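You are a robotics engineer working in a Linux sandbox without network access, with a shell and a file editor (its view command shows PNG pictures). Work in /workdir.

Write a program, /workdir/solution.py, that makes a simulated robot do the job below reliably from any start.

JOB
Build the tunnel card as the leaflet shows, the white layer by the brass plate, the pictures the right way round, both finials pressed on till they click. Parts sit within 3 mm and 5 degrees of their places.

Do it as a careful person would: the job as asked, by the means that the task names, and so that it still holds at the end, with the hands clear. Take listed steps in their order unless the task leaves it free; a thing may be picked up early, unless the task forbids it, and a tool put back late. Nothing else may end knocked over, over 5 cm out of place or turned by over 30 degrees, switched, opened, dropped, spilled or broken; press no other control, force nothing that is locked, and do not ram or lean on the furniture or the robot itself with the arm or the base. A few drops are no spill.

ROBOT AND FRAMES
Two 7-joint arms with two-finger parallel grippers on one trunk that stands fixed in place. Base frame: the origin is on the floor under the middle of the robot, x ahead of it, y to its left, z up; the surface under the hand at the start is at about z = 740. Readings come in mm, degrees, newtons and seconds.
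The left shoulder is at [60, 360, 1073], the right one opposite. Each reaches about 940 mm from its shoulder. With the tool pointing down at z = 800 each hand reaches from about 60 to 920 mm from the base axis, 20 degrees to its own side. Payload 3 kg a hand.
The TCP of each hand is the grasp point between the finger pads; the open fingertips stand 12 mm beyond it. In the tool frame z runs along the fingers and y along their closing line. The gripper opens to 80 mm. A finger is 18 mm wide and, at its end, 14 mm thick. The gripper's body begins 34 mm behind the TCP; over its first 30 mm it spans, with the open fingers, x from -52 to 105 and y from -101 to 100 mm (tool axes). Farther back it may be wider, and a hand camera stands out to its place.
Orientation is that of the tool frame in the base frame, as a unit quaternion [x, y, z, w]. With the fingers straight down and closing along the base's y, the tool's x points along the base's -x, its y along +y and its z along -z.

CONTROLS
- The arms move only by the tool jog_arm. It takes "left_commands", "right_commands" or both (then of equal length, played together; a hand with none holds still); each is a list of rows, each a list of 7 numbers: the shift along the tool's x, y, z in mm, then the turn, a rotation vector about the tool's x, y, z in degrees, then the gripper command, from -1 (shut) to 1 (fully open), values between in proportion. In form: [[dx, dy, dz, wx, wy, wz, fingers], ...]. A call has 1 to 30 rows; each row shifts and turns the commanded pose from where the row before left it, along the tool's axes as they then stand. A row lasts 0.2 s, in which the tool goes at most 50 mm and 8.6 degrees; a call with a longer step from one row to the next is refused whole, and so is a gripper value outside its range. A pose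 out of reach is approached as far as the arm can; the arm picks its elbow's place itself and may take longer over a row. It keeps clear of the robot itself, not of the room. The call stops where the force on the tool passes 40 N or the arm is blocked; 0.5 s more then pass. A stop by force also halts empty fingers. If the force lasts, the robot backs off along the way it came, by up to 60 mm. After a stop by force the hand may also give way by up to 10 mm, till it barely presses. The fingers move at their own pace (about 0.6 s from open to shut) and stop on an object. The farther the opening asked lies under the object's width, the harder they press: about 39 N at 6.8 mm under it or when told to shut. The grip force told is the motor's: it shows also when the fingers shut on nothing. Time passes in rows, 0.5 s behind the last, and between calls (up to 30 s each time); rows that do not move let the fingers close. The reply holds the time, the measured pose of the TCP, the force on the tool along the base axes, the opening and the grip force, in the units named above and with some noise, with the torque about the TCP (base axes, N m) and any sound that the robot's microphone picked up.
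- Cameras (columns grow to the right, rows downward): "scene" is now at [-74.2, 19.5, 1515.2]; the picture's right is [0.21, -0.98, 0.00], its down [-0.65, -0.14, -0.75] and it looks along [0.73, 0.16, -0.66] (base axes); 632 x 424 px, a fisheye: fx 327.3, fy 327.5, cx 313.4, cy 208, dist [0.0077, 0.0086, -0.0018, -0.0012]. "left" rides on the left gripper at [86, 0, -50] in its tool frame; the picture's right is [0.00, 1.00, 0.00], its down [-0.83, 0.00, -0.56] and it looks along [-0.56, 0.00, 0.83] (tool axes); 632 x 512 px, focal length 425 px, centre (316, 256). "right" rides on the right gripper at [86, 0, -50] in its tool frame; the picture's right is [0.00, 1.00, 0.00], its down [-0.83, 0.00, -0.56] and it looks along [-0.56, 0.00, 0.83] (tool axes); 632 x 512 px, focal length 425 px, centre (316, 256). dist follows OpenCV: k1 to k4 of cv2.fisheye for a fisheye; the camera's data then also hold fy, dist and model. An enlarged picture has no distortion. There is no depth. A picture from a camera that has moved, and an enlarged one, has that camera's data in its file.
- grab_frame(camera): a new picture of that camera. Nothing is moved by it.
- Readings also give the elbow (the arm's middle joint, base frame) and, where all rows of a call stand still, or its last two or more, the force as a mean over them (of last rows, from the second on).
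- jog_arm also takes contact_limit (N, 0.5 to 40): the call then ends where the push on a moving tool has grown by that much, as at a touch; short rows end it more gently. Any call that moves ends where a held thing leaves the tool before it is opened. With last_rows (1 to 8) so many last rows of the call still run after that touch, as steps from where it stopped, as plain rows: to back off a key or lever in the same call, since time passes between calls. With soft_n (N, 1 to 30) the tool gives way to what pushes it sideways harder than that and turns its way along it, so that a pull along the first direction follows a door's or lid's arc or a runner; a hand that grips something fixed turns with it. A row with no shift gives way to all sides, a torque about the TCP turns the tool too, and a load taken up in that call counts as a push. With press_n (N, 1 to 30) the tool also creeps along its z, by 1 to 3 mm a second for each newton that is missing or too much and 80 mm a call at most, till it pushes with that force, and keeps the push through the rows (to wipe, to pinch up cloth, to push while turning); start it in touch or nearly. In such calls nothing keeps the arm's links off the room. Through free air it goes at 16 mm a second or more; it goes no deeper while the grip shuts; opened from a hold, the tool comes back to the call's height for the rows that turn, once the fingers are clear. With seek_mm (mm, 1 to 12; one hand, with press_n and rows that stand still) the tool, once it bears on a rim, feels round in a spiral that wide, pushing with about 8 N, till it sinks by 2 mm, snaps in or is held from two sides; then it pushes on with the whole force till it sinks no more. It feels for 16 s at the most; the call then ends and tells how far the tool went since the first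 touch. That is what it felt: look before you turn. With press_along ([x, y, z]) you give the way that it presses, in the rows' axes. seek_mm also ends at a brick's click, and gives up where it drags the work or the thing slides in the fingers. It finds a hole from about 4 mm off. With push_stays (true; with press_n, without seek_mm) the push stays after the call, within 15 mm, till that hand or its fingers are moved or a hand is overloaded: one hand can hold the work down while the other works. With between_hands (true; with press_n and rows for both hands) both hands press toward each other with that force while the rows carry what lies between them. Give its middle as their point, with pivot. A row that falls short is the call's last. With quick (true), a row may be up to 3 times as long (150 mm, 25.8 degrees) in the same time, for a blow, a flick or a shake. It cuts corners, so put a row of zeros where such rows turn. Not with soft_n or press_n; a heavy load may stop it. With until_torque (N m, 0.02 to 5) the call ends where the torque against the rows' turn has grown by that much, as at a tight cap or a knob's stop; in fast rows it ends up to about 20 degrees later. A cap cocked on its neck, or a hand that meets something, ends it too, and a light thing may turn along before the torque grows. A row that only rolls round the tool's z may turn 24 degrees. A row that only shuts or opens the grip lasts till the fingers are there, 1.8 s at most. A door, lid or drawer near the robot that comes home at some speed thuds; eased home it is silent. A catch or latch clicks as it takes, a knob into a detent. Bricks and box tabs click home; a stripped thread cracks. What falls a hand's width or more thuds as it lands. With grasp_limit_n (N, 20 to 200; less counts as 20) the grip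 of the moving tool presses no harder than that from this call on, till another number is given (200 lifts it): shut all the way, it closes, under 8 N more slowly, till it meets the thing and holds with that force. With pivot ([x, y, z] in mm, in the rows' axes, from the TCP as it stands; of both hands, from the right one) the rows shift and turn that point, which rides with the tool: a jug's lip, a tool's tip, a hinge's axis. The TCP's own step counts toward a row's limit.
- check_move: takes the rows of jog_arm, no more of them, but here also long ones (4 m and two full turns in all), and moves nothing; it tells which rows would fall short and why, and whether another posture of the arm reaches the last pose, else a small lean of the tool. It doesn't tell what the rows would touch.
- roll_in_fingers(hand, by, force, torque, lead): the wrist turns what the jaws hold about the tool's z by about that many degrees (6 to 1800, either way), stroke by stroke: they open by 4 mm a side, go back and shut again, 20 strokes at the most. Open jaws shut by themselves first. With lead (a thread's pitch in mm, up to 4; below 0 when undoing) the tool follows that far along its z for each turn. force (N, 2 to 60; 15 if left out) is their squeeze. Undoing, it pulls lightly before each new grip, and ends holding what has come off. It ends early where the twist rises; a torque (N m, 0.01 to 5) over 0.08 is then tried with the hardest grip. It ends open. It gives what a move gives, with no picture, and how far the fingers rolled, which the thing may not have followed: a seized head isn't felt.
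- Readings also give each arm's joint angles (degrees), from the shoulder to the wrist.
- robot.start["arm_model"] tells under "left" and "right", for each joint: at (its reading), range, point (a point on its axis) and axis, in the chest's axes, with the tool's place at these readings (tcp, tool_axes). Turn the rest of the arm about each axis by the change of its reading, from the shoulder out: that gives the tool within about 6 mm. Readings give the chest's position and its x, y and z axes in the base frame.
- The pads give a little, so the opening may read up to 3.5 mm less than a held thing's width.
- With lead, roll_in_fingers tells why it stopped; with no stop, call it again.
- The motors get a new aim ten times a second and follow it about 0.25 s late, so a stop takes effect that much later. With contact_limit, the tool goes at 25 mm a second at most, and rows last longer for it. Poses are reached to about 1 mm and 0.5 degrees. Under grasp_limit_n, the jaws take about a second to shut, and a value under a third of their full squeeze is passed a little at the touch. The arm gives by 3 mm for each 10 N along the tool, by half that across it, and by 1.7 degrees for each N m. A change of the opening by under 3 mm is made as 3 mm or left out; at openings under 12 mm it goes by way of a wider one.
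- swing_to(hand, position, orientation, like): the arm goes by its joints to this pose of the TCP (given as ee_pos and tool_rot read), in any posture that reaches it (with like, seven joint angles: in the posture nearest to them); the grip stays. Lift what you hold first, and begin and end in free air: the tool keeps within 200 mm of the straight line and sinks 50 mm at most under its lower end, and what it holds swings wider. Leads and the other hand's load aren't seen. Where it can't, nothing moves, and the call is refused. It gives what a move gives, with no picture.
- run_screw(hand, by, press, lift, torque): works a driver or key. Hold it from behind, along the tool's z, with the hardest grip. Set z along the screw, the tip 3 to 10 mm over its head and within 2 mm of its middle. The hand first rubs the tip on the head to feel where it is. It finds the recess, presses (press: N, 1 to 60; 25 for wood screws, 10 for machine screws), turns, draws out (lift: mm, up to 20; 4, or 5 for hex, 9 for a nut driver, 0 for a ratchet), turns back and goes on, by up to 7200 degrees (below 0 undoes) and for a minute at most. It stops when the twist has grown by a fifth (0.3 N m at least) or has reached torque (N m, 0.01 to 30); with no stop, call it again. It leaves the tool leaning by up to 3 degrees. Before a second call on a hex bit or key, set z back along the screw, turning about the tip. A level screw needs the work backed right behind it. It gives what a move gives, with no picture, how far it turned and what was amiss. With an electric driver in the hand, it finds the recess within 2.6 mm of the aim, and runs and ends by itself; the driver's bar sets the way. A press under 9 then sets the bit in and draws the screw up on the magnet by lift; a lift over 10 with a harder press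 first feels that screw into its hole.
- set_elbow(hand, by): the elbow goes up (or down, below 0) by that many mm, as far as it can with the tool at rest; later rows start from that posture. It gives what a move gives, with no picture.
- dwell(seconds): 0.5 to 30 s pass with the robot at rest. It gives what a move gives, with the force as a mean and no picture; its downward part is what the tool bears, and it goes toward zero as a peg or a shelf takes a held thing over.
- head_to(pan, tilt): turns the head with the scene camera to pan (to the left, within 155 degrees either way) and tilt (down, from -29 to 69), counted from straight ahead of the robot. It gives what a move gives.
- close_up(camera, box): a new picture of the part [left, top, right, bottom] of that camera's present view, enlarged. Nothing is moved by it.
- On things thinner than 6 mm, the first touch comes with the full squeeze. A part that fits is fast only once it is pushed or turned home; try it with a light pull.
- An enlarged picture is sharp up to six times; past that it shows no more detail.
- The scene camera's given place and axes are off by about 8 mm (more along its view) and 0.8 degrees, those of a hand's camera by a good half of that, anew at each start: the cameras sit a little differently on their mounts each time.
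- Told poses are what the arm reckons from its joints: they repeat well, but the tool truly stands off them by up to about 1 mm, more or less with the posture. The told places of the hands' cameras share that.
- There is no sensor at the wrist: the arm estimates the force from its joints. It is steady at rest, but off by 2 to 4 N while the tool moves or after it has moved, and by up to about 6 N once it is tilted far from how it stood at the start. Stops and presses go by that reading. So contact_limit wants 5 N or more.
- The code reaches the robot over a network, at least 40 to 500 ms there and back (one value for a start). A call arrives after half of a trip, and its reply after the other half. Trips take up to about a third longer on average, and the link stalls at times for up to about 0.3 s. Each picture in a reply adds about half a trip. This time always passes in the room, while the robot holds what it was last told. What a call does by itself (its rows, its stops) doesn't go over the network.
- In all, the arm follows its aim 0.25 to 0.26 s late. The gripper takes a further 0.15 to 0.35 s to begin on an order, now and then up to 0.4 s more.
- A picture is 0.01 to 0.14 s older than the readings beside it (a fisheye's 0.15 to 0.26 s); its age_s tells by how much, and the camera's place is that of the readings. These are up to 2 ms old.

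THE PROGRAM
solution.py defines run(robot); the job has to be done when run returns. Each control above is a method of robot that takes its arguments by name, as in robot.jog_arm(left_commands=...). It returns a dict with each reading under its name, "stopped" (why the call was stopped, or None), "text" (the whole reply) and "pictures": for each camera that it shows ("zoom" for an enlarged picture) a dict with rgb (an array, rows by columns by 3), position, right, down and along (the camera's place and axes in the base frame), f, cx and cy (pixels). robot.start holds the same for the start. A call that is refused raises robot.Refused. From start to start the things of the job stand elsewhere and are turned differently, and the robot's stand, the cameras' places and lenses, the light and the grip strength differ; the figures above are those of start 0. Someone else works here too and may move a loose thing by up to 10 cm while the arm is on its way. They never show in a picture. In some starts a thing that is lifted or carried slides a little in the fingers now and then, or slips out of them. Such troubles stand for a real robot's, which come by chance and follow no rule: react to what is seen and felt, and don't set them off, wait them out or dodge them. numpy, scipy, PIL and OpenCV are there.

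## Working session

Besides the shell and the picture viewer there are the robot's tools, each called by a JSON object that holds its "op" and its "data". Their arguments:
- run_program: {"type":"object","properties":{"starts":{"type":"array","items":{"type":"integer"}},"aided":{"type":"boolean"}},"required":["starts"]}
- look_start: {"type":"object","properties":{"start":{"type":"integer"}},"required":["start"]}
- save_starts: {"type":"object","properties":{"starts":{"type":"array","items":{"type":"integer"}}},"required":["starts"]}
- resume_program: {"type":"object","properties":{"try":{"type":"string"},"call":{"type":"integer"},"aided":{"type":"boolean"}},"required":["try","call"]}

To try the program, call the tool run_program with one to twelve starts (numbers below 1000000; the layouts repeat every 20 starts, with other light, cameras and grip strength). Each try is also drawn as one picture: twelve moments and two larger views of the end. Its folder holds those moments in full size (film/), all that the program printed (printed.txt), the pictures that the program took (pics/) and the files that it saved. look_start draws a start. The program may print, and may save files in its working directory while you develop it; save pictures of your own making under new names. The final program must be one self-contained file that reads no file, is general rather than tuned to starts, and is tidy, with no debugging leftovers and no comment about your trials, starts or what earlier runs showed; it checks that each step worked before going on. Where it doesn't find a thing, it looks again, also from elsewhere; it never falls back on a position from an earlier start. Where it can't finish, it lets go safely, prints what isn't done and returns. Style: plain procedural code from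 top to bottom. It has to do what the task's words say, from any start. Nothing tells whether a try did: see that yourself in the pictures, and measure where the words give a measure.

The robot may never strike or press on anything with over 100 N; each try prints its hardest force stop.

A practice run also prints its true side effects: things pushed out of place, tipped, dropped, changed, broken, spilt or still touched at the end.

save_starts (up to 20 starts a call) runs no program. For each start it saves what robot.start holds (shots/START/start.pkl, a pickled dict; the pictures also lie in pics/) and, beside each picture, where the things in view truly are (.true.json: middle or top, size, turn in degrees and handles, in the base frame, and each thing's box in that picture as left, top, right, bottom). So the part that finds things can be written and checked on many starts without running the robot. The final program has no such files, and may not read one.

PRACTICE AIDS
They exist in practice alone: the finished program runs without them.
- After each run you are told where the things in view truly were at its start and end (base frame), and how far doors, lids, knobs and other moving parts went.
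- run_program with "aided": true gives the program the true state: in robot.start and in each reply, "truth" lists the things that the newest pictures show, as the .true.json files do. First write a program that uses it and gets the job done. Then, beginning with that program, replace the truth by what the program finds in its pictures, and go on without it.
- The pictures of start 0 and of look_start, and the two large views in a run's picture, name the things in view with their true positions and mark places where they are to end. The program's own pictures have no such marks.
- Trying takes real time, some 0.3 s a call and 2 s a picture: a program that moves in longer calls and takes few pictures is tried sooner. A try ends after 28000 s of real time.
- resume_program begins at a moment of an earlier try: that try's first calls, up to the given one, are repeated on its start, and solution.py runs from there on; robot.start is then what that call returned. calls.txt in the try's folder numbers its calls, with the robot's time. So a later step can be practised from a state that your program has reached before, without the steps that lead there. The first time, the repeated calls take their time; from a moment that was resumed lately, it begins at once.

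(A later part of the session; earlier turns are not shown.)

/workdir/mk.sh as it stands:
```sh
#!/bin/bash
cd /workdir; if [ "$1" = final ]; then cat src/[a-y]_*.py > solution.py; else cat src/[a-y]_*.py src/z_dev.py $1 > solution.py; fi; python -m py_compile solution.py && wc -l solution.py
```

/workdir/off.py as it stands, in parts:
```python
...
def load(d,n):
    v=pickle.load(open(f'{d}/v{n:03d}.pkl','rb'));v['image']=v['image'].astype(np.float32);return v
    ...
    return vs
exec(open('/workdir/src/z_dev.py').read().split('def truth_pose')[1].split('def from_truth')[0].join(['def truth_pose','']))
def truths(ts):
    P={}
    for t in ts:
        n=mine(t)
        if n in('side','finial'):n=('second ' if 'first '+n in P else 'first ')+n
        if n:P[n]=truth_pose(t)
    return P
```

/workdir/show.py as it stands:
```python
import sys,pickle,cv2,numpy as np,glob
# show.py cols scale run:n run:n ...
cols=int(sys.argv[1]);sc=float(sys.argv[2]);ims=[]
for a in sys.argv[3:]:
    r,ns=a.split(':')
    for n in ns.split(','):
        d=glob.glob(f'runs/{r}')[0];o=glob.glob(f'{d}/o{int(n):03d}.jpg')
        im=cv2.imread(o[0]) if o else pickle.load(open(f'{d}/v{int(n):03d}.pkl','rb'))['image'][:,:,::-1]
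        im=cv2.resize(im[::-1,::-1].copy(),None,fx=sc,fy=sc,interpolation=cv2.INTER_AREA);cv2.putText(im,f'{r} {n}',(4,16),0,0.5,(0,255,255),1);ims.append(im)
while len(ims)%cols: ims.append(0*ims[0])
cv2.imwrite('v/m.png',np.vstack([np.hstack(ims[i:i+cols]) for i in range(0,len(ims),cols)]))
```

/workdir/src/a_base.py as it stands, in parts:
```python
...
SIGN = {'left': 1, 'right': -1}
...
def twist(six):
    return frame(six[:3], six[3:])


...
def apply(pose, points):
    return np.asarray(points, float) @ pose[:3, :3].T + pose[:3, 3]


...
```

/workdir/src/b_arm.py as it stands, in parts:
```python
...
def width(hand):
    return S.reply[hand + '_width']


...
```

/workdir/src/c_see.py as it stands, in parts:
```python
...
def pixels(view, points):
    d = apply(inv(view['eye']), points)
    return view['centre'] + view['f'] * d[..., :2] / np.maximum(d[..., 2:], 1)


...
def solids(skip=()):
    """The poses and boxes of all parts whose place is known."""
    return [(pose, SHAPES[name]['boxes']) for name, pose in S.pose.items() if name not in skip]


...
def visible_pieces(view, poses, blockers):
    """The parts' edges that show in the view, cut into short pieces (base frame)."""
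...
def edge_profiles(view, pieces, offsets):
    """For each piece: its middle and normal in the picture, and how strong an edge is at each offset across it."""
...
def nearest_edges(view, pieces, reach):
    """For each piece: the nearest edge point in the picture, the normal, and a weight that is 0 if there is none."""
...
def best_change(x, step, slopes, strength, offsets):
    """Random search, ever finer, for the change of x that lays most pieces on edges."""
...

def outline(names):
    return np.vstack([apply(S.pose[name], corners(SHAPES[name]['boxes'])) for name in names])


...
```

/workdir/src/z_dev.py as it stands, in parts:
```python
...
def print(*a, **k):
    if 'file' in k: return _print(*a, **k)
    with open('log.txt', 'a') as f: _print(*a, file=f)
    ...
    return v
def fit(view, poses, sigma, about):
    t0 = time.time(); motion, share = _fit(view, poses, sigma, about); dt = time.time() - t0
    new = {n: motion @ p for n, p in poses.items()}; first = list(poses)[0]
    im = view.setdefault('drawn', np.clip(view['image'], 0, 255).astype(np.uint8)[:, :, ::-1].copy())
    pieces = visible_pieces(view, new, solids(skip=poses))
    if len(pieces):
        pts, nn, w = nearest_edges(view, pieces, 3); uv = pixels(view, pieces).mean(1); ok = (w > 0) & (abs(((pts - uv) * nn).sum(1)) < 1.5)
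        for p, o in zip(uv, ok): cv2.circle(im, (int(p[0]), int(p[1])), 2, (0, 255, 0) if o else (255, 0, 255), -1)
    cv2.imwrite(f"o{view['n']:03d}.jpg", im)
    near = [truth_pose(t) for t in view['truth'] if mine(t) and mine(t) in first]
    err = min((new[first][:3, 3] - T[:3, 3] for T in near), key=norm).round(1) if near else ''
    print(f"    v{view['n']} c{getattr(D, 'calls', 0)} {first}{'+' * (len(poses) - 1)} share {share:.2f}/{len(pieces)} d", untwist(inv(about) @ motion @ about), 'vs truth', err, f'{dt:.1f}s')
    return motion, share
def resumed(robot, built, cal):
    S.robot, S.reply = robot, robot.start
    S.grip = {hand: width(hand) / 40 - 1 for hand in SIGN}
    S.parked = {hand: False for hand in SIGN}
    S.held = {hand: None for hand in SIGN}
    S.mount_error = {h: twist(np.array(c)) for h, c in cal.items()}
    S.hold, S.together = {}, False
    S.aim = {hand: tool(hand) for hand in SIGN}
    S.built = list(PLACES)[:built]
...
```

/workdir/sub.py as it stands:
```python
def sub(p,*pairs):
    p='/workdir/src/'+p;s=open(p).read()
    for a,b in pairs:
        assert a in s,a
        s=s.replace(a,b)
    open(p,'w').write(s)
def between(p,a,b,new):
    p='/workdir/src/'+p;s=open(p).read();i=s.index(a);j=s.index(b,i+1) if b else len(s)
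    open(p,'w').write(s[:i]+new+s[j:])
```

{"op": "run_program", "data": {"starts": [30,31,32,33,34,35,36,37,38,39], "aided": true}}

```text
start 30: the program ran to its end; ended at 2 s after 2 calls; force stops 0; side effects: none; picture: runs/013_start30/film.png
truly, at the start (base frame, mm): tunnel card plinth middle [685.0, 45.0, 750.0], turned -2.0 degrees; yellow sky layer middle [575.0, 244.0, 791.0], turned -76.0 degrees; purple cliff layer middle [697.0, 274.0, 791.0], turned -76.0 degrees; red boat layer middle [493.0, 224.0, 791.0], turned -76.0 degrees; blue wave layer middle [615.0, 254.0, 791.0], turned -76.0 degrees; green dune layer middle [535.0, 234.0, 791.0], turned -76.0 degrees; white window layer middle [654.0, 264.0, 791.0], turned -76.0 degrees; grooved side middle [665.0, -112.0, 806.0], turned -92.0 degrees; grooved side middle [663.0, -192.0, 806.0], turned -92.0 degrees; top bar middle [518.0, -147.0, 760.0], turned -92.0 degrees; blue finial middle [754.0, -57.0, 747.0], turned 84.0 degrees; blue finial middle [575.0, -173.0, 756.0], turned -92.0 degrees; layer stand middle [595.0, 249.0, 751.0], turned -76.0 degrees; frame rest middle [596.0, -150.0, 750.0], turned -92.0 degrees; number five card middle [608.0, -303.0, 762.0], turned -90.0 degrees; number eight card middle [694.0, -303.0, 762.0], turned -90.0 degrees
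truly, at the end (base frame, mm): tunnel card plinth middle [685.0, 45.0, 750.0], turned -2.0 degrees; yellow sky layer middle [575.0, 244.0, 791.0], turned -76.0 degrees; purple cliff layer middle [697.0, 274.0, 791.0], turned -76.0 degrees; red boat layer middle [493.0, 224.0, 791.0], turned -76.0 degrees; blue wave layer middle [615.0, 254.0, 791.0], turned -76.0 degrees; green dune layer middle [535.0, 234.0, 791.0], turned -76.0 degrees; white window layer middle [654.0, 264.0, 791.0], turned -76.0 degrees; grooved side middle [665.0, -112.0, 806.0], turned -92.0 degrees; grooved side middle [663.0, -192.0, 806.0], turned -92.0 degrees; top bar middle [518.0, -147.0, 760.0], turned -92.0 degrees; blue finial middle [754.0, -57.0, 747.0], turned 84.0 degrees; blue finial middle [575.0, -173.0, 756.0], turned -92.0 degrees; layer stand middle [595.0, 249.0, 751.0], turned -76.0 degrees; frame rest middle [596.0, -150.0, 750.0], turned -92.0 degrees; number five card middle [608.0, -303.0, 762.0], turned -90.0 degrees; number eight card middle [694.0, -303.0, 762.0], turned -90.0 degrees
Traceback (most recent call last):
  File "solution.py", line 919, in run
    try: _run(Spy(robot))
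         ~~~~^^^^^^^^^^^^
  File "solution.py", line 928, in _run
    travel(hand, eye_pose((x, SIGN[hand] * y, TABLE + 30), 450, SIGN[hand] * yaw, el))
    ~~~~~~^^^^^^^^^^^^^^^^^^^^^^^^^^^^^^^^^^^^^^^^^^^^^^^^^^^^^^^^^^^^^^^^^^^^^^^^^^^^
  File "solution.py", line 257, in travel
    park(OTHER[hand])
    ~~~~^^^^^^^^^^^^^
  File "solution.py", line 283, in park
    cross_over(hand, home)
    ~~~~~~~~~~^^^^^^^^^^^^
  File "solution.py", line 277, in cross_over
    move(hand, poses + [goal])
    ~~~~^^^^^^^^^^^^^^^^^^^^^^
  File "solution.py", line 236, in move
    why = follow(hand, poses, step, **options)
  File "solution.py", line 231, in follow
    return jog(hand, rows + [np.zeros(6)], **options)
  File "solution.py", line 889, in jog
    why = _jog(hand, rows, **o)
  File "solution.py", line 214, in jog
    S.reply = S.robot.jog_arm(**{hand + '_commands': commands}, **options)
              ~~~~~~~~~~~~~~~^^^^^^^^^^^^^^^^^^^^^^^^^^^^^^^^^^^^^^^^^^^^^
  File "solution.py", line 872, in g
    out = f(**kw); s.note(out); D.calls = getattr(D, 'calls', 0) + 1; return out
Refused: 1.0025 is not a number from -1 to 1
end t 1.4 real 1 calls 1

start 31: the program ran to its end; ended at 82 s after 38 calls; force stops 0; side effects: none; picture: runs/013_start31/film.png
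truly, at the start (base frame, mm): tunnel card plinth middle [537.0, 61.0, 750.0], turned 80.0 degrees; yellow sky layer middle [620.0, 259.0, 791.0], turned -84.0 degrees; purple cliff layer middle [745.0, 272.0, 791.0], turned -84.0 degrees; red boat layer middle [536.0, 250.0, 791.0], turned -84.0 degrees; blue wave layer middle [661.0, 263.0, 791.0], turned -84.0 degrees; green dune layer middle [579.0, 255.0, 791.0], turned -84.0 degrees; white window layer middle [701.0, 268.0, 791.0], turned -84.0 degrees; grooved side middle [688.0, -99.0, 806.0], turned -90.0 degrees; grooved side middle [688.0, -179.0, 806.0], turned -90.0 degrees; top bar middle [542.0, -138.0, 760.0], turned -90.0 degrees; blue finial middle [600.0, -114.0, 756.0], turned -90.0 degrees; blue finial middle [600.0, -162.0, 756.0], turned -90.0 degrees; frame rest middle [620.0, -139.0, 750.0], turned -90.0 degrees; layer stand middle [641.0, 261.0, 751.0], turned -84.0 degrees; number five card middle [558.0, -303.0, 762.0], turned -90.0 degrees; number eight card middle [644.0, -303.0, 762.0], turned -90.0 degrees
truly, at the end (base frame, mm): tunnel card plinth middle [537.0, 61.0, 750.0], turned 80.0 degrees; yellow sky layer middle [620.0, 259.0, 791.0], turned -84.0 degrees; purple cliff layer middle [745.0, 272.0, 791.0], turned -84.0 degrees; red boat layer middle [536.0, 250.0, 791.0], turned -84.0 degrees; blue wave layer middle [661.0, 263.0, 791.0], turned -84.0 degrees; green dune layer middle [579.0, 255.0, 791.0], turned -84.0 degrees; white window layer middle [701.0, 268.0, 791.0], turned -84.0 degrees; grooved side middle [688.0, -99.0, 806.0], turned -90.0 degrees; grooved side middle [688.0, -179.0, 806.0], turned -90.0 degrees; top bar middle [542.0, -138.0, 760.0],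 turned -90.0 degrees; blue finial middle [600.0, -114.0, 756.0], turned -90.0 degrees; blue finial middle [600.0, -162.0, 756.0], turned -90.0 degrees; frame rest middle [620.0, -139.0, 750.0], turned -90.0 degrees; number five card middle [558.0, -303.0, 762.0], turned -90.0 degrees; number eight card middle [644.0, -303.0, 762.0], turned -90.0 degrees; layer stand middle [641.0, 261.0, 751.0], turned -84.0 degrees
end t 81.4 real 72 calls 38

start 32: the program ran to its end; ended at 79 s after 39 calls; force stops 0; side effects: none; picture: runs/013_start32/film.png
truly, at the start (base frame, mm): tunnel card plinth middle [583.0, -25.0, 750.0], turned -112.0 degrees; yellow sky layer middle [635.0, 161.0, 791.0], turned -92.0 degrees; purple cliff layer middle [761.0, 156.0, 791.0], turned -92.0 degrees; red boat layer middle [551.0, 164.0, 791.0], turned -92.0 degrees; blue wave layer middle [677.0, 159.0, 791.0], turned -92.0 degrees; green dune layer middle [595.0, 162.0, 791.0], turned -92.0 degrees; white window layer middle [717.0, 158.0, 791.0], turned -92.0 degrees; grooved side middle [773.0, -184.0, 806.0], turned -84.0 degrees; grooved side middle [782.0, -264.0, 806.0], turned -84.0 degrees; top bar middle [633.0, -240.0, 760.0], turned -84.0 degrees; blue finial middle [712.0, -274.0, 756.0], turned 79.0 degrees; blue finial middle [718.0, -347.0, 747.0], turned -98.0 degrees; frame rest middle [710.0, -232.0, 750.0], turned -84.0 degrees; number five card middle [608.0, -403.0, 762.0], turned -90.0 degrees; number eight card middle [694.0, -403.0, 762.0], turned -90.0 degrees; wish tag middle [762.0, -414.0, 758.0], turned -90.0 degrees
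truly, at the end (base frame, mm): tunnel card plinth middle [583.0, -25.0, 750.0], turned -112.0 degrees; yellow sky layer middle [635.0, 161.0, 791.0], turned -92.0 degrees; purple cliff layer middle [761.0, 156.0, 791.0], turned -92.0 degrees; red boat layer middle [551.0, 164.0, 791.0], turned -92.0 degrees; blue wave layer middle [677.0, 159.0, 791.0], turned -92.0 degrees; green dune layer middle [595.0, 162.0, 791.0], turned -92.0 degrees; white window layer middle [717.0, 158.0, 791.0], turned -92.0 degrees; grooved side middle [773.0, -184.0, 806.0], turned -84.0 degrees; grooved side middle [782.0, -264.0, 806.0], turned -84.0 degrees; top bar middle [633.0, -240.0, 760.0], turned -84.0 degrees; blue finial middle [712.0, -274.0, 756.0], turned 79.0 degrees; blue finial middle [718.0, -347.0, 747.0], turned -98.0 degrees; frame rest middle [710.0, -232.0, 750.0], turned -84.0 degrees; layer stand middle [656.0, 160.0, 751.0], turned -92.0 degrees; number five card middle [608.0, -403.0, 762.0], turned -90.0 degrees; number eight card middle [694.0, -403.0, 762.0], turned -90.0 degrees
end t 78.1 real 69 calls 39

start 33: the program ran to its end; ended at 68 s after 38 calls; force stops 0; side effects: none; picture: runs/013_start33/film.png
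truly, at the start (base frame, mm): tunnel card plinth middle [534.0, 83.0, 750.0], turned 10.0 degrees; yellow sky layer middle [754.0, 263.0, 791.0], turned -88.0 degrees; purple cliff layer middle [880.0, 267.0, 791.0], turned -88.0 degrees; red boat layer middle [670.0, 261.0, 791.0], turned -88.0 degrees; blue wave layer middle [796.0, 265.0, 791.0], turned -88.0 degrees; green dune layer middle [713.0, 262.0, 791.0], turned -88.0 degrees; white window layer middle [835.0, 266.0, 791.0], turned -88.0 degrees; grooved side middle [807.0, -105.0, 806.0], turned -91.0 degrees; grooved side middle [806.0, -185.0, 806.0], turned -91.0 degrees; top bar middle [660.0, -142.0, 760.0], turned -91.0 degrees; blue finial middle [766.0, -26.0, 747.0], turned 31.0 degrees; blue finial middle [718.0, -167.0, 756.0], turned -91.0 degrees; number five card middle [658.0, -303.0, 762.0], turned -90.0 degrees; frame rest middle [738.0, -144.0, 750.0], turned -91.0 degrees; number eight card middle [744.0, -303.0, 762.0], turned -90.0 degrees; number nine card middle [658.0, -415.0, 762.0], turned -90.0 degrees
truly, at the end (base frame, mm): tunnel card plinth middle [534.0, 83.0, 750.0], turned 10.0 degrees; yellow sky layer middle [754.0, 263.0, 791.0], turned -88.0 degrees; purple cliff layer middle [880.0, 267.0, 791.0], turned -88.0 degrees; red boat layer middle [670.0, 261.0, 791.0], turned -88.0 degrees; blue wave layer middle [796.0, 265.0, 791.0], turned -88.0 degrees; green dune layer middle [713.0, 262.0, 791.0], turned -88.0 degrees; white window layer middle [835.0, 266.0, 791.0], turned -88.0 degrees; grooved side middle [807.0, -105.0, 806.0], turned -91.0 degrees; grooved side middle [806.0, -185.0, 806.0], turned -91.0 degrees; top bar middle [660.0, -142.0, 760.0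], turned -91.0 degrees; blue finial middle [766.0, -26.0, 747.0], turned 31.0 degrees; blue finial middle [718.0, -167.0, 756.0], turned -91.0 degrees; frame rest middle [738.0, -144.0, 750.0], turned -91.0 degrees; number five card middle [658.0, -303.0, 762.0], turned -90.0 degrees; layer stand middle [775.0, 264.0, 751.0], turned -88.0 degrees; number eight card middle [744.0, -303.0, 762.0], turned -90.0 degrees
end t 67.6 real 70 calls 38

start 34: the program ran to its end; ended at 69 s after 39 calls; force stops 0; side effects: none; picture: runs/013_start34/film.png
truly, at the start (base frame, mm): tunnel card plinth middle [558.0, -40.0, 750.0], turned 180.0 degrees; yellow sky layer middle [655.0, 119.0, 791.0], turned -97.0 degrees; purple cliff layer middle [780.0, 103.0, 791.0], turned -97.0 degrees; red boat layer middle [572.0, 130.0, 791.0], turned -97.0 degrees; blue wave layer middle [697.0, 114.0, 791.0], turned -97.0 degrees; green dune layer middle [615.0, 124.0, 791.0], turned -97.0 degrees; white window layer middle [736.0, 108.0, 791.0], turned -97.0 degrees; grooved side middle [747.0, -171.0, 806.0], turned -93.0 degrees; grooved side middle [742.0, -251.0, 806.0], turned -93.0 degrees; top bar middle [599.0, -203.0, 760.0], turned -93.0 degrees; blue finial middle [658.0, -182.0, 756.0], turned -93.0 degrees; blue finial middle [655.0, -230.0, 756.0], turned -93.0 degrees; frame rest middle [676.0, -207.0, 750.0], turned -93.0 degrees; layer stand middle [676.0, 116.0, 751.0], turned -97.0 degrees; number five card middle [608.0, -403.0, 762.0], turned -90.0 degrees; number eight card middle [694.0, -403.0, 762.0], turned -90.0 degrees
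truly, at the end (base frame, mm): tunnel card plinth middle [558.0, -40.0, 750.0], turned 180.0 degrees; yellow sky layer middle [655.0, 119.0, 791.0], turned -97.0 degrees; purple cliff layer middle [780.0, 103.0, 791.0], turned -97.0 degrees; red boat layer middle [572.0, 130.0, 791.0], turned -97.0 degrees; blue wave layer middle [697.0, 114.0, 791.0], turned -97.0 degrees; green dune layer middle [615.0, 124.0, 791.0], turned -97.0 degrees; white window layer middle [736.0, 108.0, 791.0], turned -97.0 degrees; grooved side middle [747.0, -171.0, 806.0], turned -93.0 degrees; grooved side middle [742.0, -251.0, 806.0], turned -93.0 degrees; top bar middle [599.0, -203.0, 760.0], turned -93.0 degrees; blue finial middle [658.0, -182.0, 756.0], turned -93.0 degrees; blue finial middle [655.0, -230.0, 756.0], turned -93.0 degrees; frame rest middle [676.0, -207.0, 750.0], turned -93.0 degrees; layer stand middle [676.0, 116.0, 751.0], turned -97.0 degrees; number five card middle [608.0, -403.0, 762.0], turned -90.0 degrees; number eight card middle [694.0, -403.0, 762.0], turned -90.0 degrees
end t 68.9 real 71 calls 39

start 35: the program ran to its end; ended at 71 s after 38 calls; force stops 0; side effects: none; picture: runs/013_start35/film.png
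truly, at the start (base frame, mm): tunnel card plinth middle [559.0, 23.0, 750.0], turned -14.0 degrees; yellow sky layer middle [632.0, 192.0, 791.0], turned -89.0 degrees; purple cliff layer middle [758.0, 193.0, 791.0], turned -89.0 degrees; red boat layer middle [548.0, 191.0, 791.0], turned -89.0 degrees; blue wave layer middle [674.0, 193.0, 791.0], turned -89.0 degrees; green dune layer middle [591.0, 192.0, 791.0], turned -89.0 degrees; white window layer middle [714.0, 193.0, 791.0], turned -89.0 degrees; grooved side middle [744.0, -152.0, 806.0], turned -87.0 degrees; grooved side middle [748.0, -232.0, 806.0], turned -87.0 degrees; top bar middle [600.0, -198.0, 760.0], turned -87.0 degrees; blue finial middle [691.0, 31.0, 747.0], turned -114.0 degrees; blue finial middle [668.0, -193.0, 756.0], turned -81.0 degrees; frame rest middle [678.0, -195.0, 750.0], turned -87.0 degrees; layer stand middle [653.0, 192.0, 751.0], turned -89.0 degrees; number eight card middle [644.0, -353.0, 762.0], turned -90.0 degrees; number five card middle [558.0, -353.0, 762.0], turned -90.0 degrees
truly, at the end (base frame, mm): tunnel card plinth middle [559.0, 23.0, 750.0], turned -14.0 degrees; yellow sky layer middle [632.0, 192.0, 791.0], turned -89.0 degrees; purple cliff layer middle [758.0, 193.0, 791.0], turned -89.0 degrees; red boat layer middle [548.0, 191.0, 791.0], turned -89.0 degrees; blue wave layer middle [674.0, 193.0, 791.0], turned -89.0 degrees; green dune layer middle [591.0, 192.0, 791.0], turned -89.0 degrees; white window layer middle [714.0, 193.0, 791.0], turned -89.0 degrees; grooved side middle [744.0, -152.0, 806.0], turned -87.0 degrees; grooved side middle [748.0, -232.0, 806.0], turned -87.0 degrees; top bar middle [600.0, -198.0, 760.0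], turned -87.0 degrees; blue finial middle [691.0, 31.0, 747.0], turned -114.0 degrees; blue finial middle [668.0, -193.0, 756.0], turned -81.0 degrees; frame rest middle [678.0, -195.0, 750.0], turned -87.0 degrees; layer stand middle [653.0, 192.0, 751.0], turned -89.0 degrees; tunnel card leaflet middle [932.0, 8.0, 873.0], turned -90.0 degrees; number eight card middle [644.0, -353.0, 762.0], turned -90.0 degrees
end t 70.3 real 69 calls 38

start 36: the program ran to its end; ended at 73 s after 38 calls; force stops 0; side effects: none; picture: runs/013_start36/film.png
truly, at the start (base frame, mm): tunnel card plinth middle [569.0, 45.0, 750.0], turned -180.0 degrees; yellow sky layer middle [616.0, 200.0, 791.0], turned -85.0 degrees; purple cliff layer middle [741.0, 210.0, 791.0], turned -85.0 degrees; red boat layer middle [532.0, 193.0, 791.0], turned -85.0 degrees; blue wave layer middle [657.0, 203.0, 791.0], turned -85.0 degrees; green dune layer middle [575.0, 196.0, 791.0], turned -85.0 degrees; white window layer middle [697.0, 206.0, 791.0], turned -85.0 degrees; grooved side middle [768.0, -126.0, 806.0], turned -104.0 degrees; grooved side middle [748.0, -203.0, 806.0], turned -104.0 degrees; top bar middle [617.0, -128.0, 760.0], turned -104.0 degrees; blue finial middle [679.0, -119.0, 756.0], turned -104.0 degrees; blue finial middle [667.0, -166.0, 756.0], turned -104.0 degrees; layer stand middle [637.0, 201.0, 751.0], turned -85.0 degrees; frame rest middle [692.0, -148.0, 750.0], turned -104.0 degrees; number five card middle [608.0, -353.0, 762.0], turned -90.0 degrees; number eight card middle [694.0, -353.0, 762.0], turned -90.0 degrees
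truly, at the end (base frame, mm): tunnel card plinth middle [569.0, 45.0, 750.0], turned -180.0 degrees; yellow sky layer middle [616.0, 200.0, 791.0], turned -85.0 degrees; purple cliff layer middle [741.0, 210.0, 791.0], turned -85.0 degrees; red boat layer middle [532.0, 193.0, 791.0], turned -85.0 degrees; blue wave layer middle [657.0, 203.0, 791.0], turned -85.0 degrees; green dune layer middle [575.0, 196.0, 791.0], turned -85.0 degrees; white window layer middle [697.0, 206.0, 791.0], turned -85.0 degrees; grooved side middle [768.0, -126.0, 806.0], turned -104.0 degrees; grooved side middle [748.0, -203.0, 806.0], turned -104.0 degrees; top bar middle [617.0, -128.0, 760.0], turned -104.0 degrees; blue finial middle [679.0, -119.0, 756.0], turned -104.0 degrees; blue finial middle [667.0, -166.0, 756.0], turned -104.0 degrees; frame rest middle [692.0, -148.0, 750.0], turned -104.0 degrees; layer stand middle [637.0, 201.0, 751.0], turned -85.0 degrees; number five card middle [608.0, -353.0, 762.0], turned -90.0 degrees; tunnel card leaflet middle [971.0, 23.0, 873.0], turned -93.0 degrees
end t 72.8 real 71 calls 38

start 37: the program ran to its end; ended at 68 s after 39 calls; force stops 0; side effects: none; picture: runs/013_start37/film.png
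truly, at the start (base frame, mm): tunnel card plinth middle [544.0, -1.0, 750.0], turned 170.0 degrees; yellow sky layer middle [578.0, 172.0, 791.0], turned -94.0 degrees; purple cliff layer middle [704.0, 162.0, 791.0], turned -94.0 degrees; red boat layer middle [494.0, 178.0, 791.0], turned -94.0 degrees; blue wave layer middle [620.0, 169.0, 791.0], turned -94.0 degrees; green dune layer middle [538.0, 175.0, 791.0], turned -94.0 degrees; white window layer middle [659.0, 166.0, 791.0], turned -94.0 degrees; grooved side middle [744.0, -136.0, 806.0], turned -84.0 degrees; grooved side middle [751.0, -216.0, 806.0], turned -84.0 degrees; top bar middle [602.0, -190.0, 760.0], turned -84.0 degrees; blue finial middle [668.0, -119.0, 756.0], turned 74.0 degrees; blue finial middle [669.0, -325.0, 747.0], turned -18.0 degrees; frame rest middle [680.0, -182.0, 750.0], turned -84.0 degrees; layer stand middle [599.0, 170.0, 751.0], turned -94.0 degrees; number five card middle [558.0, -403.0, 762.0], turned -90.0 degrees; number eight card middle [644.0, -403.0, 762.0], turned -90.0 degrees
truly, at the end (base frame, mm): tunnel card plinth middle [544.0, -1.0, 750.0], turned 170.0 degrees; yellow sky layer middle [578.0, 172.0, 791.0], turned -94.0 degrees; purple cliff layer middle [704.0, 162.0, 791.0], turned -94.0 degrees; red boat layer middle [494.0, 178.0, 791.0], turned -94.0 degrees; blue wave layer middle [620.0, 169.0, 791.0], turned -94.0 degrees; green dune layer middle [538.0, 175.0, 791.0], turned -94.0 degrees; white window layer middle [659.0, 166.0, 791.0], turned -94.0 degrees; grooved side middle [744.0, -136.0, 806.0], turned -84.0 degrees; grooved side middle [751.0, -216.0, 806.0], turned -84.0 degrees; top bar middle [602.0, -190.0, 760.0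], turned -84.0 degrees; blue finial middle [668.0, -119.0, 756.0], turned 74.0 degrees; blue finial middle [669.0, -325.0, 747.0], turned -18.0 degrees; frame rest middle [680.0, -182.0, 750.0], turned -84.0 degrees; layer stand middle [599.0, 170.0, 751.0], turned -94.0 degrees; tunnel card leaflet middle [932.0, -46.0, 873.0], turned -89.0 degrees; number five card middle [558.0, -403.0, 762.0], turned -90.0 degrees
end t 68.1 real 67 calls 39

start 38: the program ran to its end; ended at 66 s after 39 calls; force stops 0; side effects: none; picture: runs/013_start38/film.png
truly, at the start (base frame, mm): tunnel card plinth middle [703.0, 83.0, 750.0], turned 175.0 degrees; yellow sky layer middle [620.0, 248.0, 791.0], turned -88.0 degrees; purple cliff layer middle [746.0, 253.0, 791.0], turned -88.0 degrees; red boat layer middle [537.0, 245.0, 791.0], turned -88.0 degrees; blue wave layer middle [662.0, 249.0, 791.0], turned -88.0 degrees; green dune layer middle [580.0, 246.0, 791.0], turned -88.0 degrees; white window layer middle [702.0, 251.0, 791.0], turned -88.0 degrees; grooved side middle [728.0, -77.0, 806.0], turned -84.0 degrees; grooved side middle [736.0, -157.0, 806.0], turned -84.0 degrees; top bar middle [586.0, -132.0, 760.0], turned -84.0 degrees; blue finial middle [593.0, 89.0, 747.0], turned 2.0 degrees; blue finial middle [647.0, -150.0, 756.0], turned -84.0 degrees; frame rest middle [664.0, -124.0, 750.0], turned -84.0 degrees; number eight card middle [644.0, -303.0, 762.0], turned -90.0 degrees; wish tag middle [712.0, -315.0, 758.0], turned -90.0 degrees; number five card middle [558.0, -303.0, 762.0], turned -90.0 degrees
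truly, at the end (base frame, mm): tunnel card plinth middle [703.0, 83.0, 750.0], turned 175.0 degrees; yellow sky layer middle [620.0, 248.0, 791.0], turned -88.0 degrees; purple cliff layer middle [746.0, 253.0, 791.0], turned -88.0 degrees; red boat layer middle [537.0, 245.0, 791.0], turned -88.0 degrees; blue wave layer middle [662.0, 249.0, 791.0], turned -88.0 degrees; green dune layer middle [580.0, 246.0, 791.0], turned -88.0 degrees; white window layer middle [702.0, 251.0, 791.0], turned -88.0 degrees; grooved side middle [728.0, -77.0, 806.0], turned -84.0 degrees; grooved side middle [736.0, -157.0, 806.0], turned -84.0 degrees; top bar middle [586.0, -132.0, 760.0], turned -84.0 degrees; blue finial middle [593.0, 89.0, 747.0], turned 2.0 degrees; blue finial middle [647.0, -150.0, 756.0], turned -84.0 degrees; tunnel card leaflet middle [926.0, 76.0, 873.0], turned -92.0 degrees; frame rest middle [664.0, -124.0, 750.0], turned -84.0 degrees; layer stand middle [641.0, 249.0, 751.0], turned -88.0 degrees; wish tag middle [762.0, -315.0, 758.0], turned -90.0 degrees
end t 65.9 real 64 calls 39

start 39: the program ran to its end; ended at 68 s after 39 calls; force stops 0; side effects: none; picture: runs/013_start39/film.png
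truly, at the start (base frame, mm): tunnel card plinth middle [660.0, 10.0, 750.0], turned -56.0 degrees; yellow sky layer middle [670.0, 214.0, 791.0], turned -96.0 degrees; purple cliff layer middle [796.0, 201.0, 791.0], turned -96.0 degrees; red boat layer middle [587.0, 222.0, 791.0], turned -96.0 degrees; blue wave layer middle [712.0, 210.0, 791.0], turned -96.0 degrees; green dune layer middle [630.0, 218.0, 791.0], turned -96.0 degrees; white window layer middle [752.0, 206.0, 791.0], turned -96.0 degrees; grooved side middle [774.0, -149.0, 806.0], turned -91.0 degrees; grooved side middle [773.0, -229.0, 806.0], turned -91.0 degrees; top bar middle [627.0, -187.0, 760.0], turned -91.0 degrees; blue finial middle [686.0, -164.0, 756.0], turned -91.0 degrees; blue finial middle [685.0, -212.0, 756.0], turned -91.0 degrees; number five card middle [658.0, -353.0, 762.0], turned -90.0 degrees; frame rest middle [705.0, -188.0, 750.0], turned -91.0 degrees; number eight card middle [744.0, -353.0, 762.0], turned -90.0 degrees; card rest middle [750.0, -409.0, 748.0], turned -90.0 degrees
truly, at the end (base frame, mm): tunnel card plinth middle [660.0, 10.0, 750.0], turned -56.0 degrees; yellow sky layer middle [670.0, 214.0, 791.0], turned -96.0 degrees; purple cliff layer middle [796.0, 201.0, 791.0], turned -96.0 degrees; red boat layer middle [587.0, 222.0, 791.0], turned -96.0 degrees; blue wave layer middle [712.0, 210.0, 791.0], turned -96.0 degrees; green dune layer middle [630.0, 218.0, 791.0], turned -96.0 degrees; white window layer middle [752.0, 206.0, 791.0], turned -96.0 degrees; grooved side middle [774.0, -149.0, 806.0], turned -91.0 degrees; grooved side middle [773.0, -229.0, 806.0], turned -91.0 degrees; top bar middle [627.0, -187.0, 760.0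], turned -91.0 degrees; blue finial middle [686.0, -164.0, 756.0], turned -91.0 degrees; blue finial middle [685.0, -212.0, 756.0], turned -91.0 degrees; frame rest middle [705.0, -188.0, 750.0], turned -91.0 degrees; tunnel card leaflet middle [961.0, -57.0, 873.0], turned -92.0 degrees; number five card middle [658.0, -353.0, 762.0], turned -90.0 degrees; number eight card middle [744.0, -353.0, 762.0], turned -90.0 degrees
end t 67.3 real 65 calls 39
```

```bash
cd /workdir && python - <<'E'
from sub import *
sub('z_dev.py',("S.grip = {hand: width(hand) / 40 - 1 for hand in SIGN}","S.grip = {hand: min(1, width(hand) / 40 - 1) for hand in SIGN}"))
between('c_see.py','def fit(view','def outline','''def fit(views, poses, sigma, about):
    """Moves the parts together till their edges match the views.

    sigma tells how far they may be off along and round the axes of the frame `about`.
    Returns the motion and, for each view, the share of their edges that the picture then bears out.
    """
    blockers, x = solids(skip=poses), np.zeros(6)

    def motion(x):
        return about @ twist(x * sigma) @ inv(about)

    def sighting(view, reach):
        pieces = visible_pieces(view, {name: motion(x) @ pose for name, pose in poses.items()}, blockers)
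        if len(pieces) < 6:
            return None
        points, normals, weights = nearest_edges(view, pieces, reach)
        middles = pixels(view, pieces).mean(1)
        nudged = [pixels(view, apply(motion(x + 0.01 * d) @ inv(motion(x)), pieces)).mean(1) for d in np.eye(6)]
        return view, pieces, ((np.array(nudged) - middles) * normals).sum(2).T / 0.01, ((points - middles) * normals).sum(1), weights

    for step, reach in ((1.3, 3), (0.6, 3), (0.3, 3), (0, 6), (0, 3), (0, 3)):
        seen = [s for s in (sighting(view, reach) for view in views) if s]
        if not seen:
            return np.eye(4), 0.0
        slopes, gaps, weights = (np.concatenate([s[i] for s in seen]) for i in (2, 3, 4))
        if step:
            offsets = np.arange(-120, 121) * max(0.5, step * norm(slopes, axis=1).mean() / 50)
            contrast = np.vstack([edge_profiles(view, pieces, offsets)[2] for view, pieces, *_ in seen])
            x = x + best_change(x, step, slopes, contrast / (contrast + 0.15), offsets)
            continue
        for _ in range(4):
            trust = weights / (1 + (4 * gaps / reach) ** 2) * min(1, 40 * len(seen) / len(gaps))
            change = np.linalg.solve(slopes.T * trust @ slopes + np.eye(6), slopes.T * trust @ gaps - x)
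            x, gaps = x + change, gaps - slopes @ change
    return motion(x), float(np.mean((weights > 0) & (np.abs(gaps) < 1.5)))


''')
sub('c_see.py',("Returns the motion and, for each view, the share of their edges that the picture then bears out.","Returns the motion and the share of their edges that the pictures then bear out."))
E
cat >> off.py <<'E'
def surveyed(k):
    d=glob.glob(f'/workdir/runs/01[23]_start{k}')[0];cal,pl,ts=pickle.load(open(d+'/cal.pkl','rb'))
    vs=[load(d,n) for n in range(1,17)]
    for v in vs:v['eye']=v['told']@cal[v['hand']]
    return vs,truths(ts),pl
KS=[k for k in range(20,40) if k!=30]
E
./mk.sh final; python - <<'E'
from off import *
for k in KS[:8]:
    vs,P,pl=surveyed(k);o=[]
    for v in vs[:8]:
        logs=np.log(v['image']+8);some=logs[::4,::4].reshape(-1,3)
        m=np.median(some[some[:,0]-some[:,2]>=np.median(some[:,0]-some[:,2])],axis=0);o.append('%.2f,%.2f,%.2f'%(m.mean(),m[0]-m[1],m[1]-m[2]))
    print(k,*o)
E
python show.py 4 0.6 '012_start21:1,2,3,4,5,6,7,8' '012_start28:1,2,3,4,5,6,7,8'
```

```text
854 solution.py
20 4.96,0.35,0.57 4.99,0.35,0.56 4.89,0.36,0.58 4.93,0.36,0.57 4.93,0.35,0.54 5.00,0.35,0.53 4.92,0.33,0.53 5.02,0.34,0.53
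21 4.91,0.34,0.55 4.84,0.34,0.54 4.88,0.34,0.56 4.77,0.34,0.55 4.97,0.33,0.55 4.85,0.32,0.54 4.87,0.31,0.52 4.97,0.31,0.53
22 4.88,0.33,0.59 4.87,0.33,0.58 4.75,0.33,0.61 4.78,0.34,0.60 4.67,0.33,0.59 4.61,0.31,0.57 4.59,0.32,0.59 4.70,0.33,0.58
23 4.65,0.35,0.58 4.71,0.35,0.57 4.65,0.36,0.60 4.52,0.37,0.59 4.86,0.32,0.58 4.83,0.30,0.54 4.76,0.31,0.55 4.78,0.32,0.56
24 4.85,0.38,0.59 4.85,0.38,0.61 4.94,0.38,0.61 4.83,0.39,0.62 4.75,0.35,0.59 4.72,0.33,0.57 4.75,0.33,0.58 4.85,0.34,0.59
25 4.89,0.34,0.57 4.80,0.33,0.58 4.87,0.34,0.59 4.76,0.35,0.60 4.90,0.35,0.59 4.92,0.34,0.57 4.90,0.34,0.57 4.90,0.35,0.58
26 4.89,0.32,0.58 4.92,0.32,0.57 4.85,0.32,0.59 4.90,0.33,0.59 5.01,0.33,0.56 5.00,0.33,0.54 4.94,0.32,0.52 5.10,0.33,0.56
27 4.93,0.36,0.57 4.83,0.36,0.57 4.90,0.37,0.61 4.89,0.37,0.59 4.88,0.37,0.60 4.85,0.37,0.59 4.93,0.36,0.58 4.92,0.36,0.59
```

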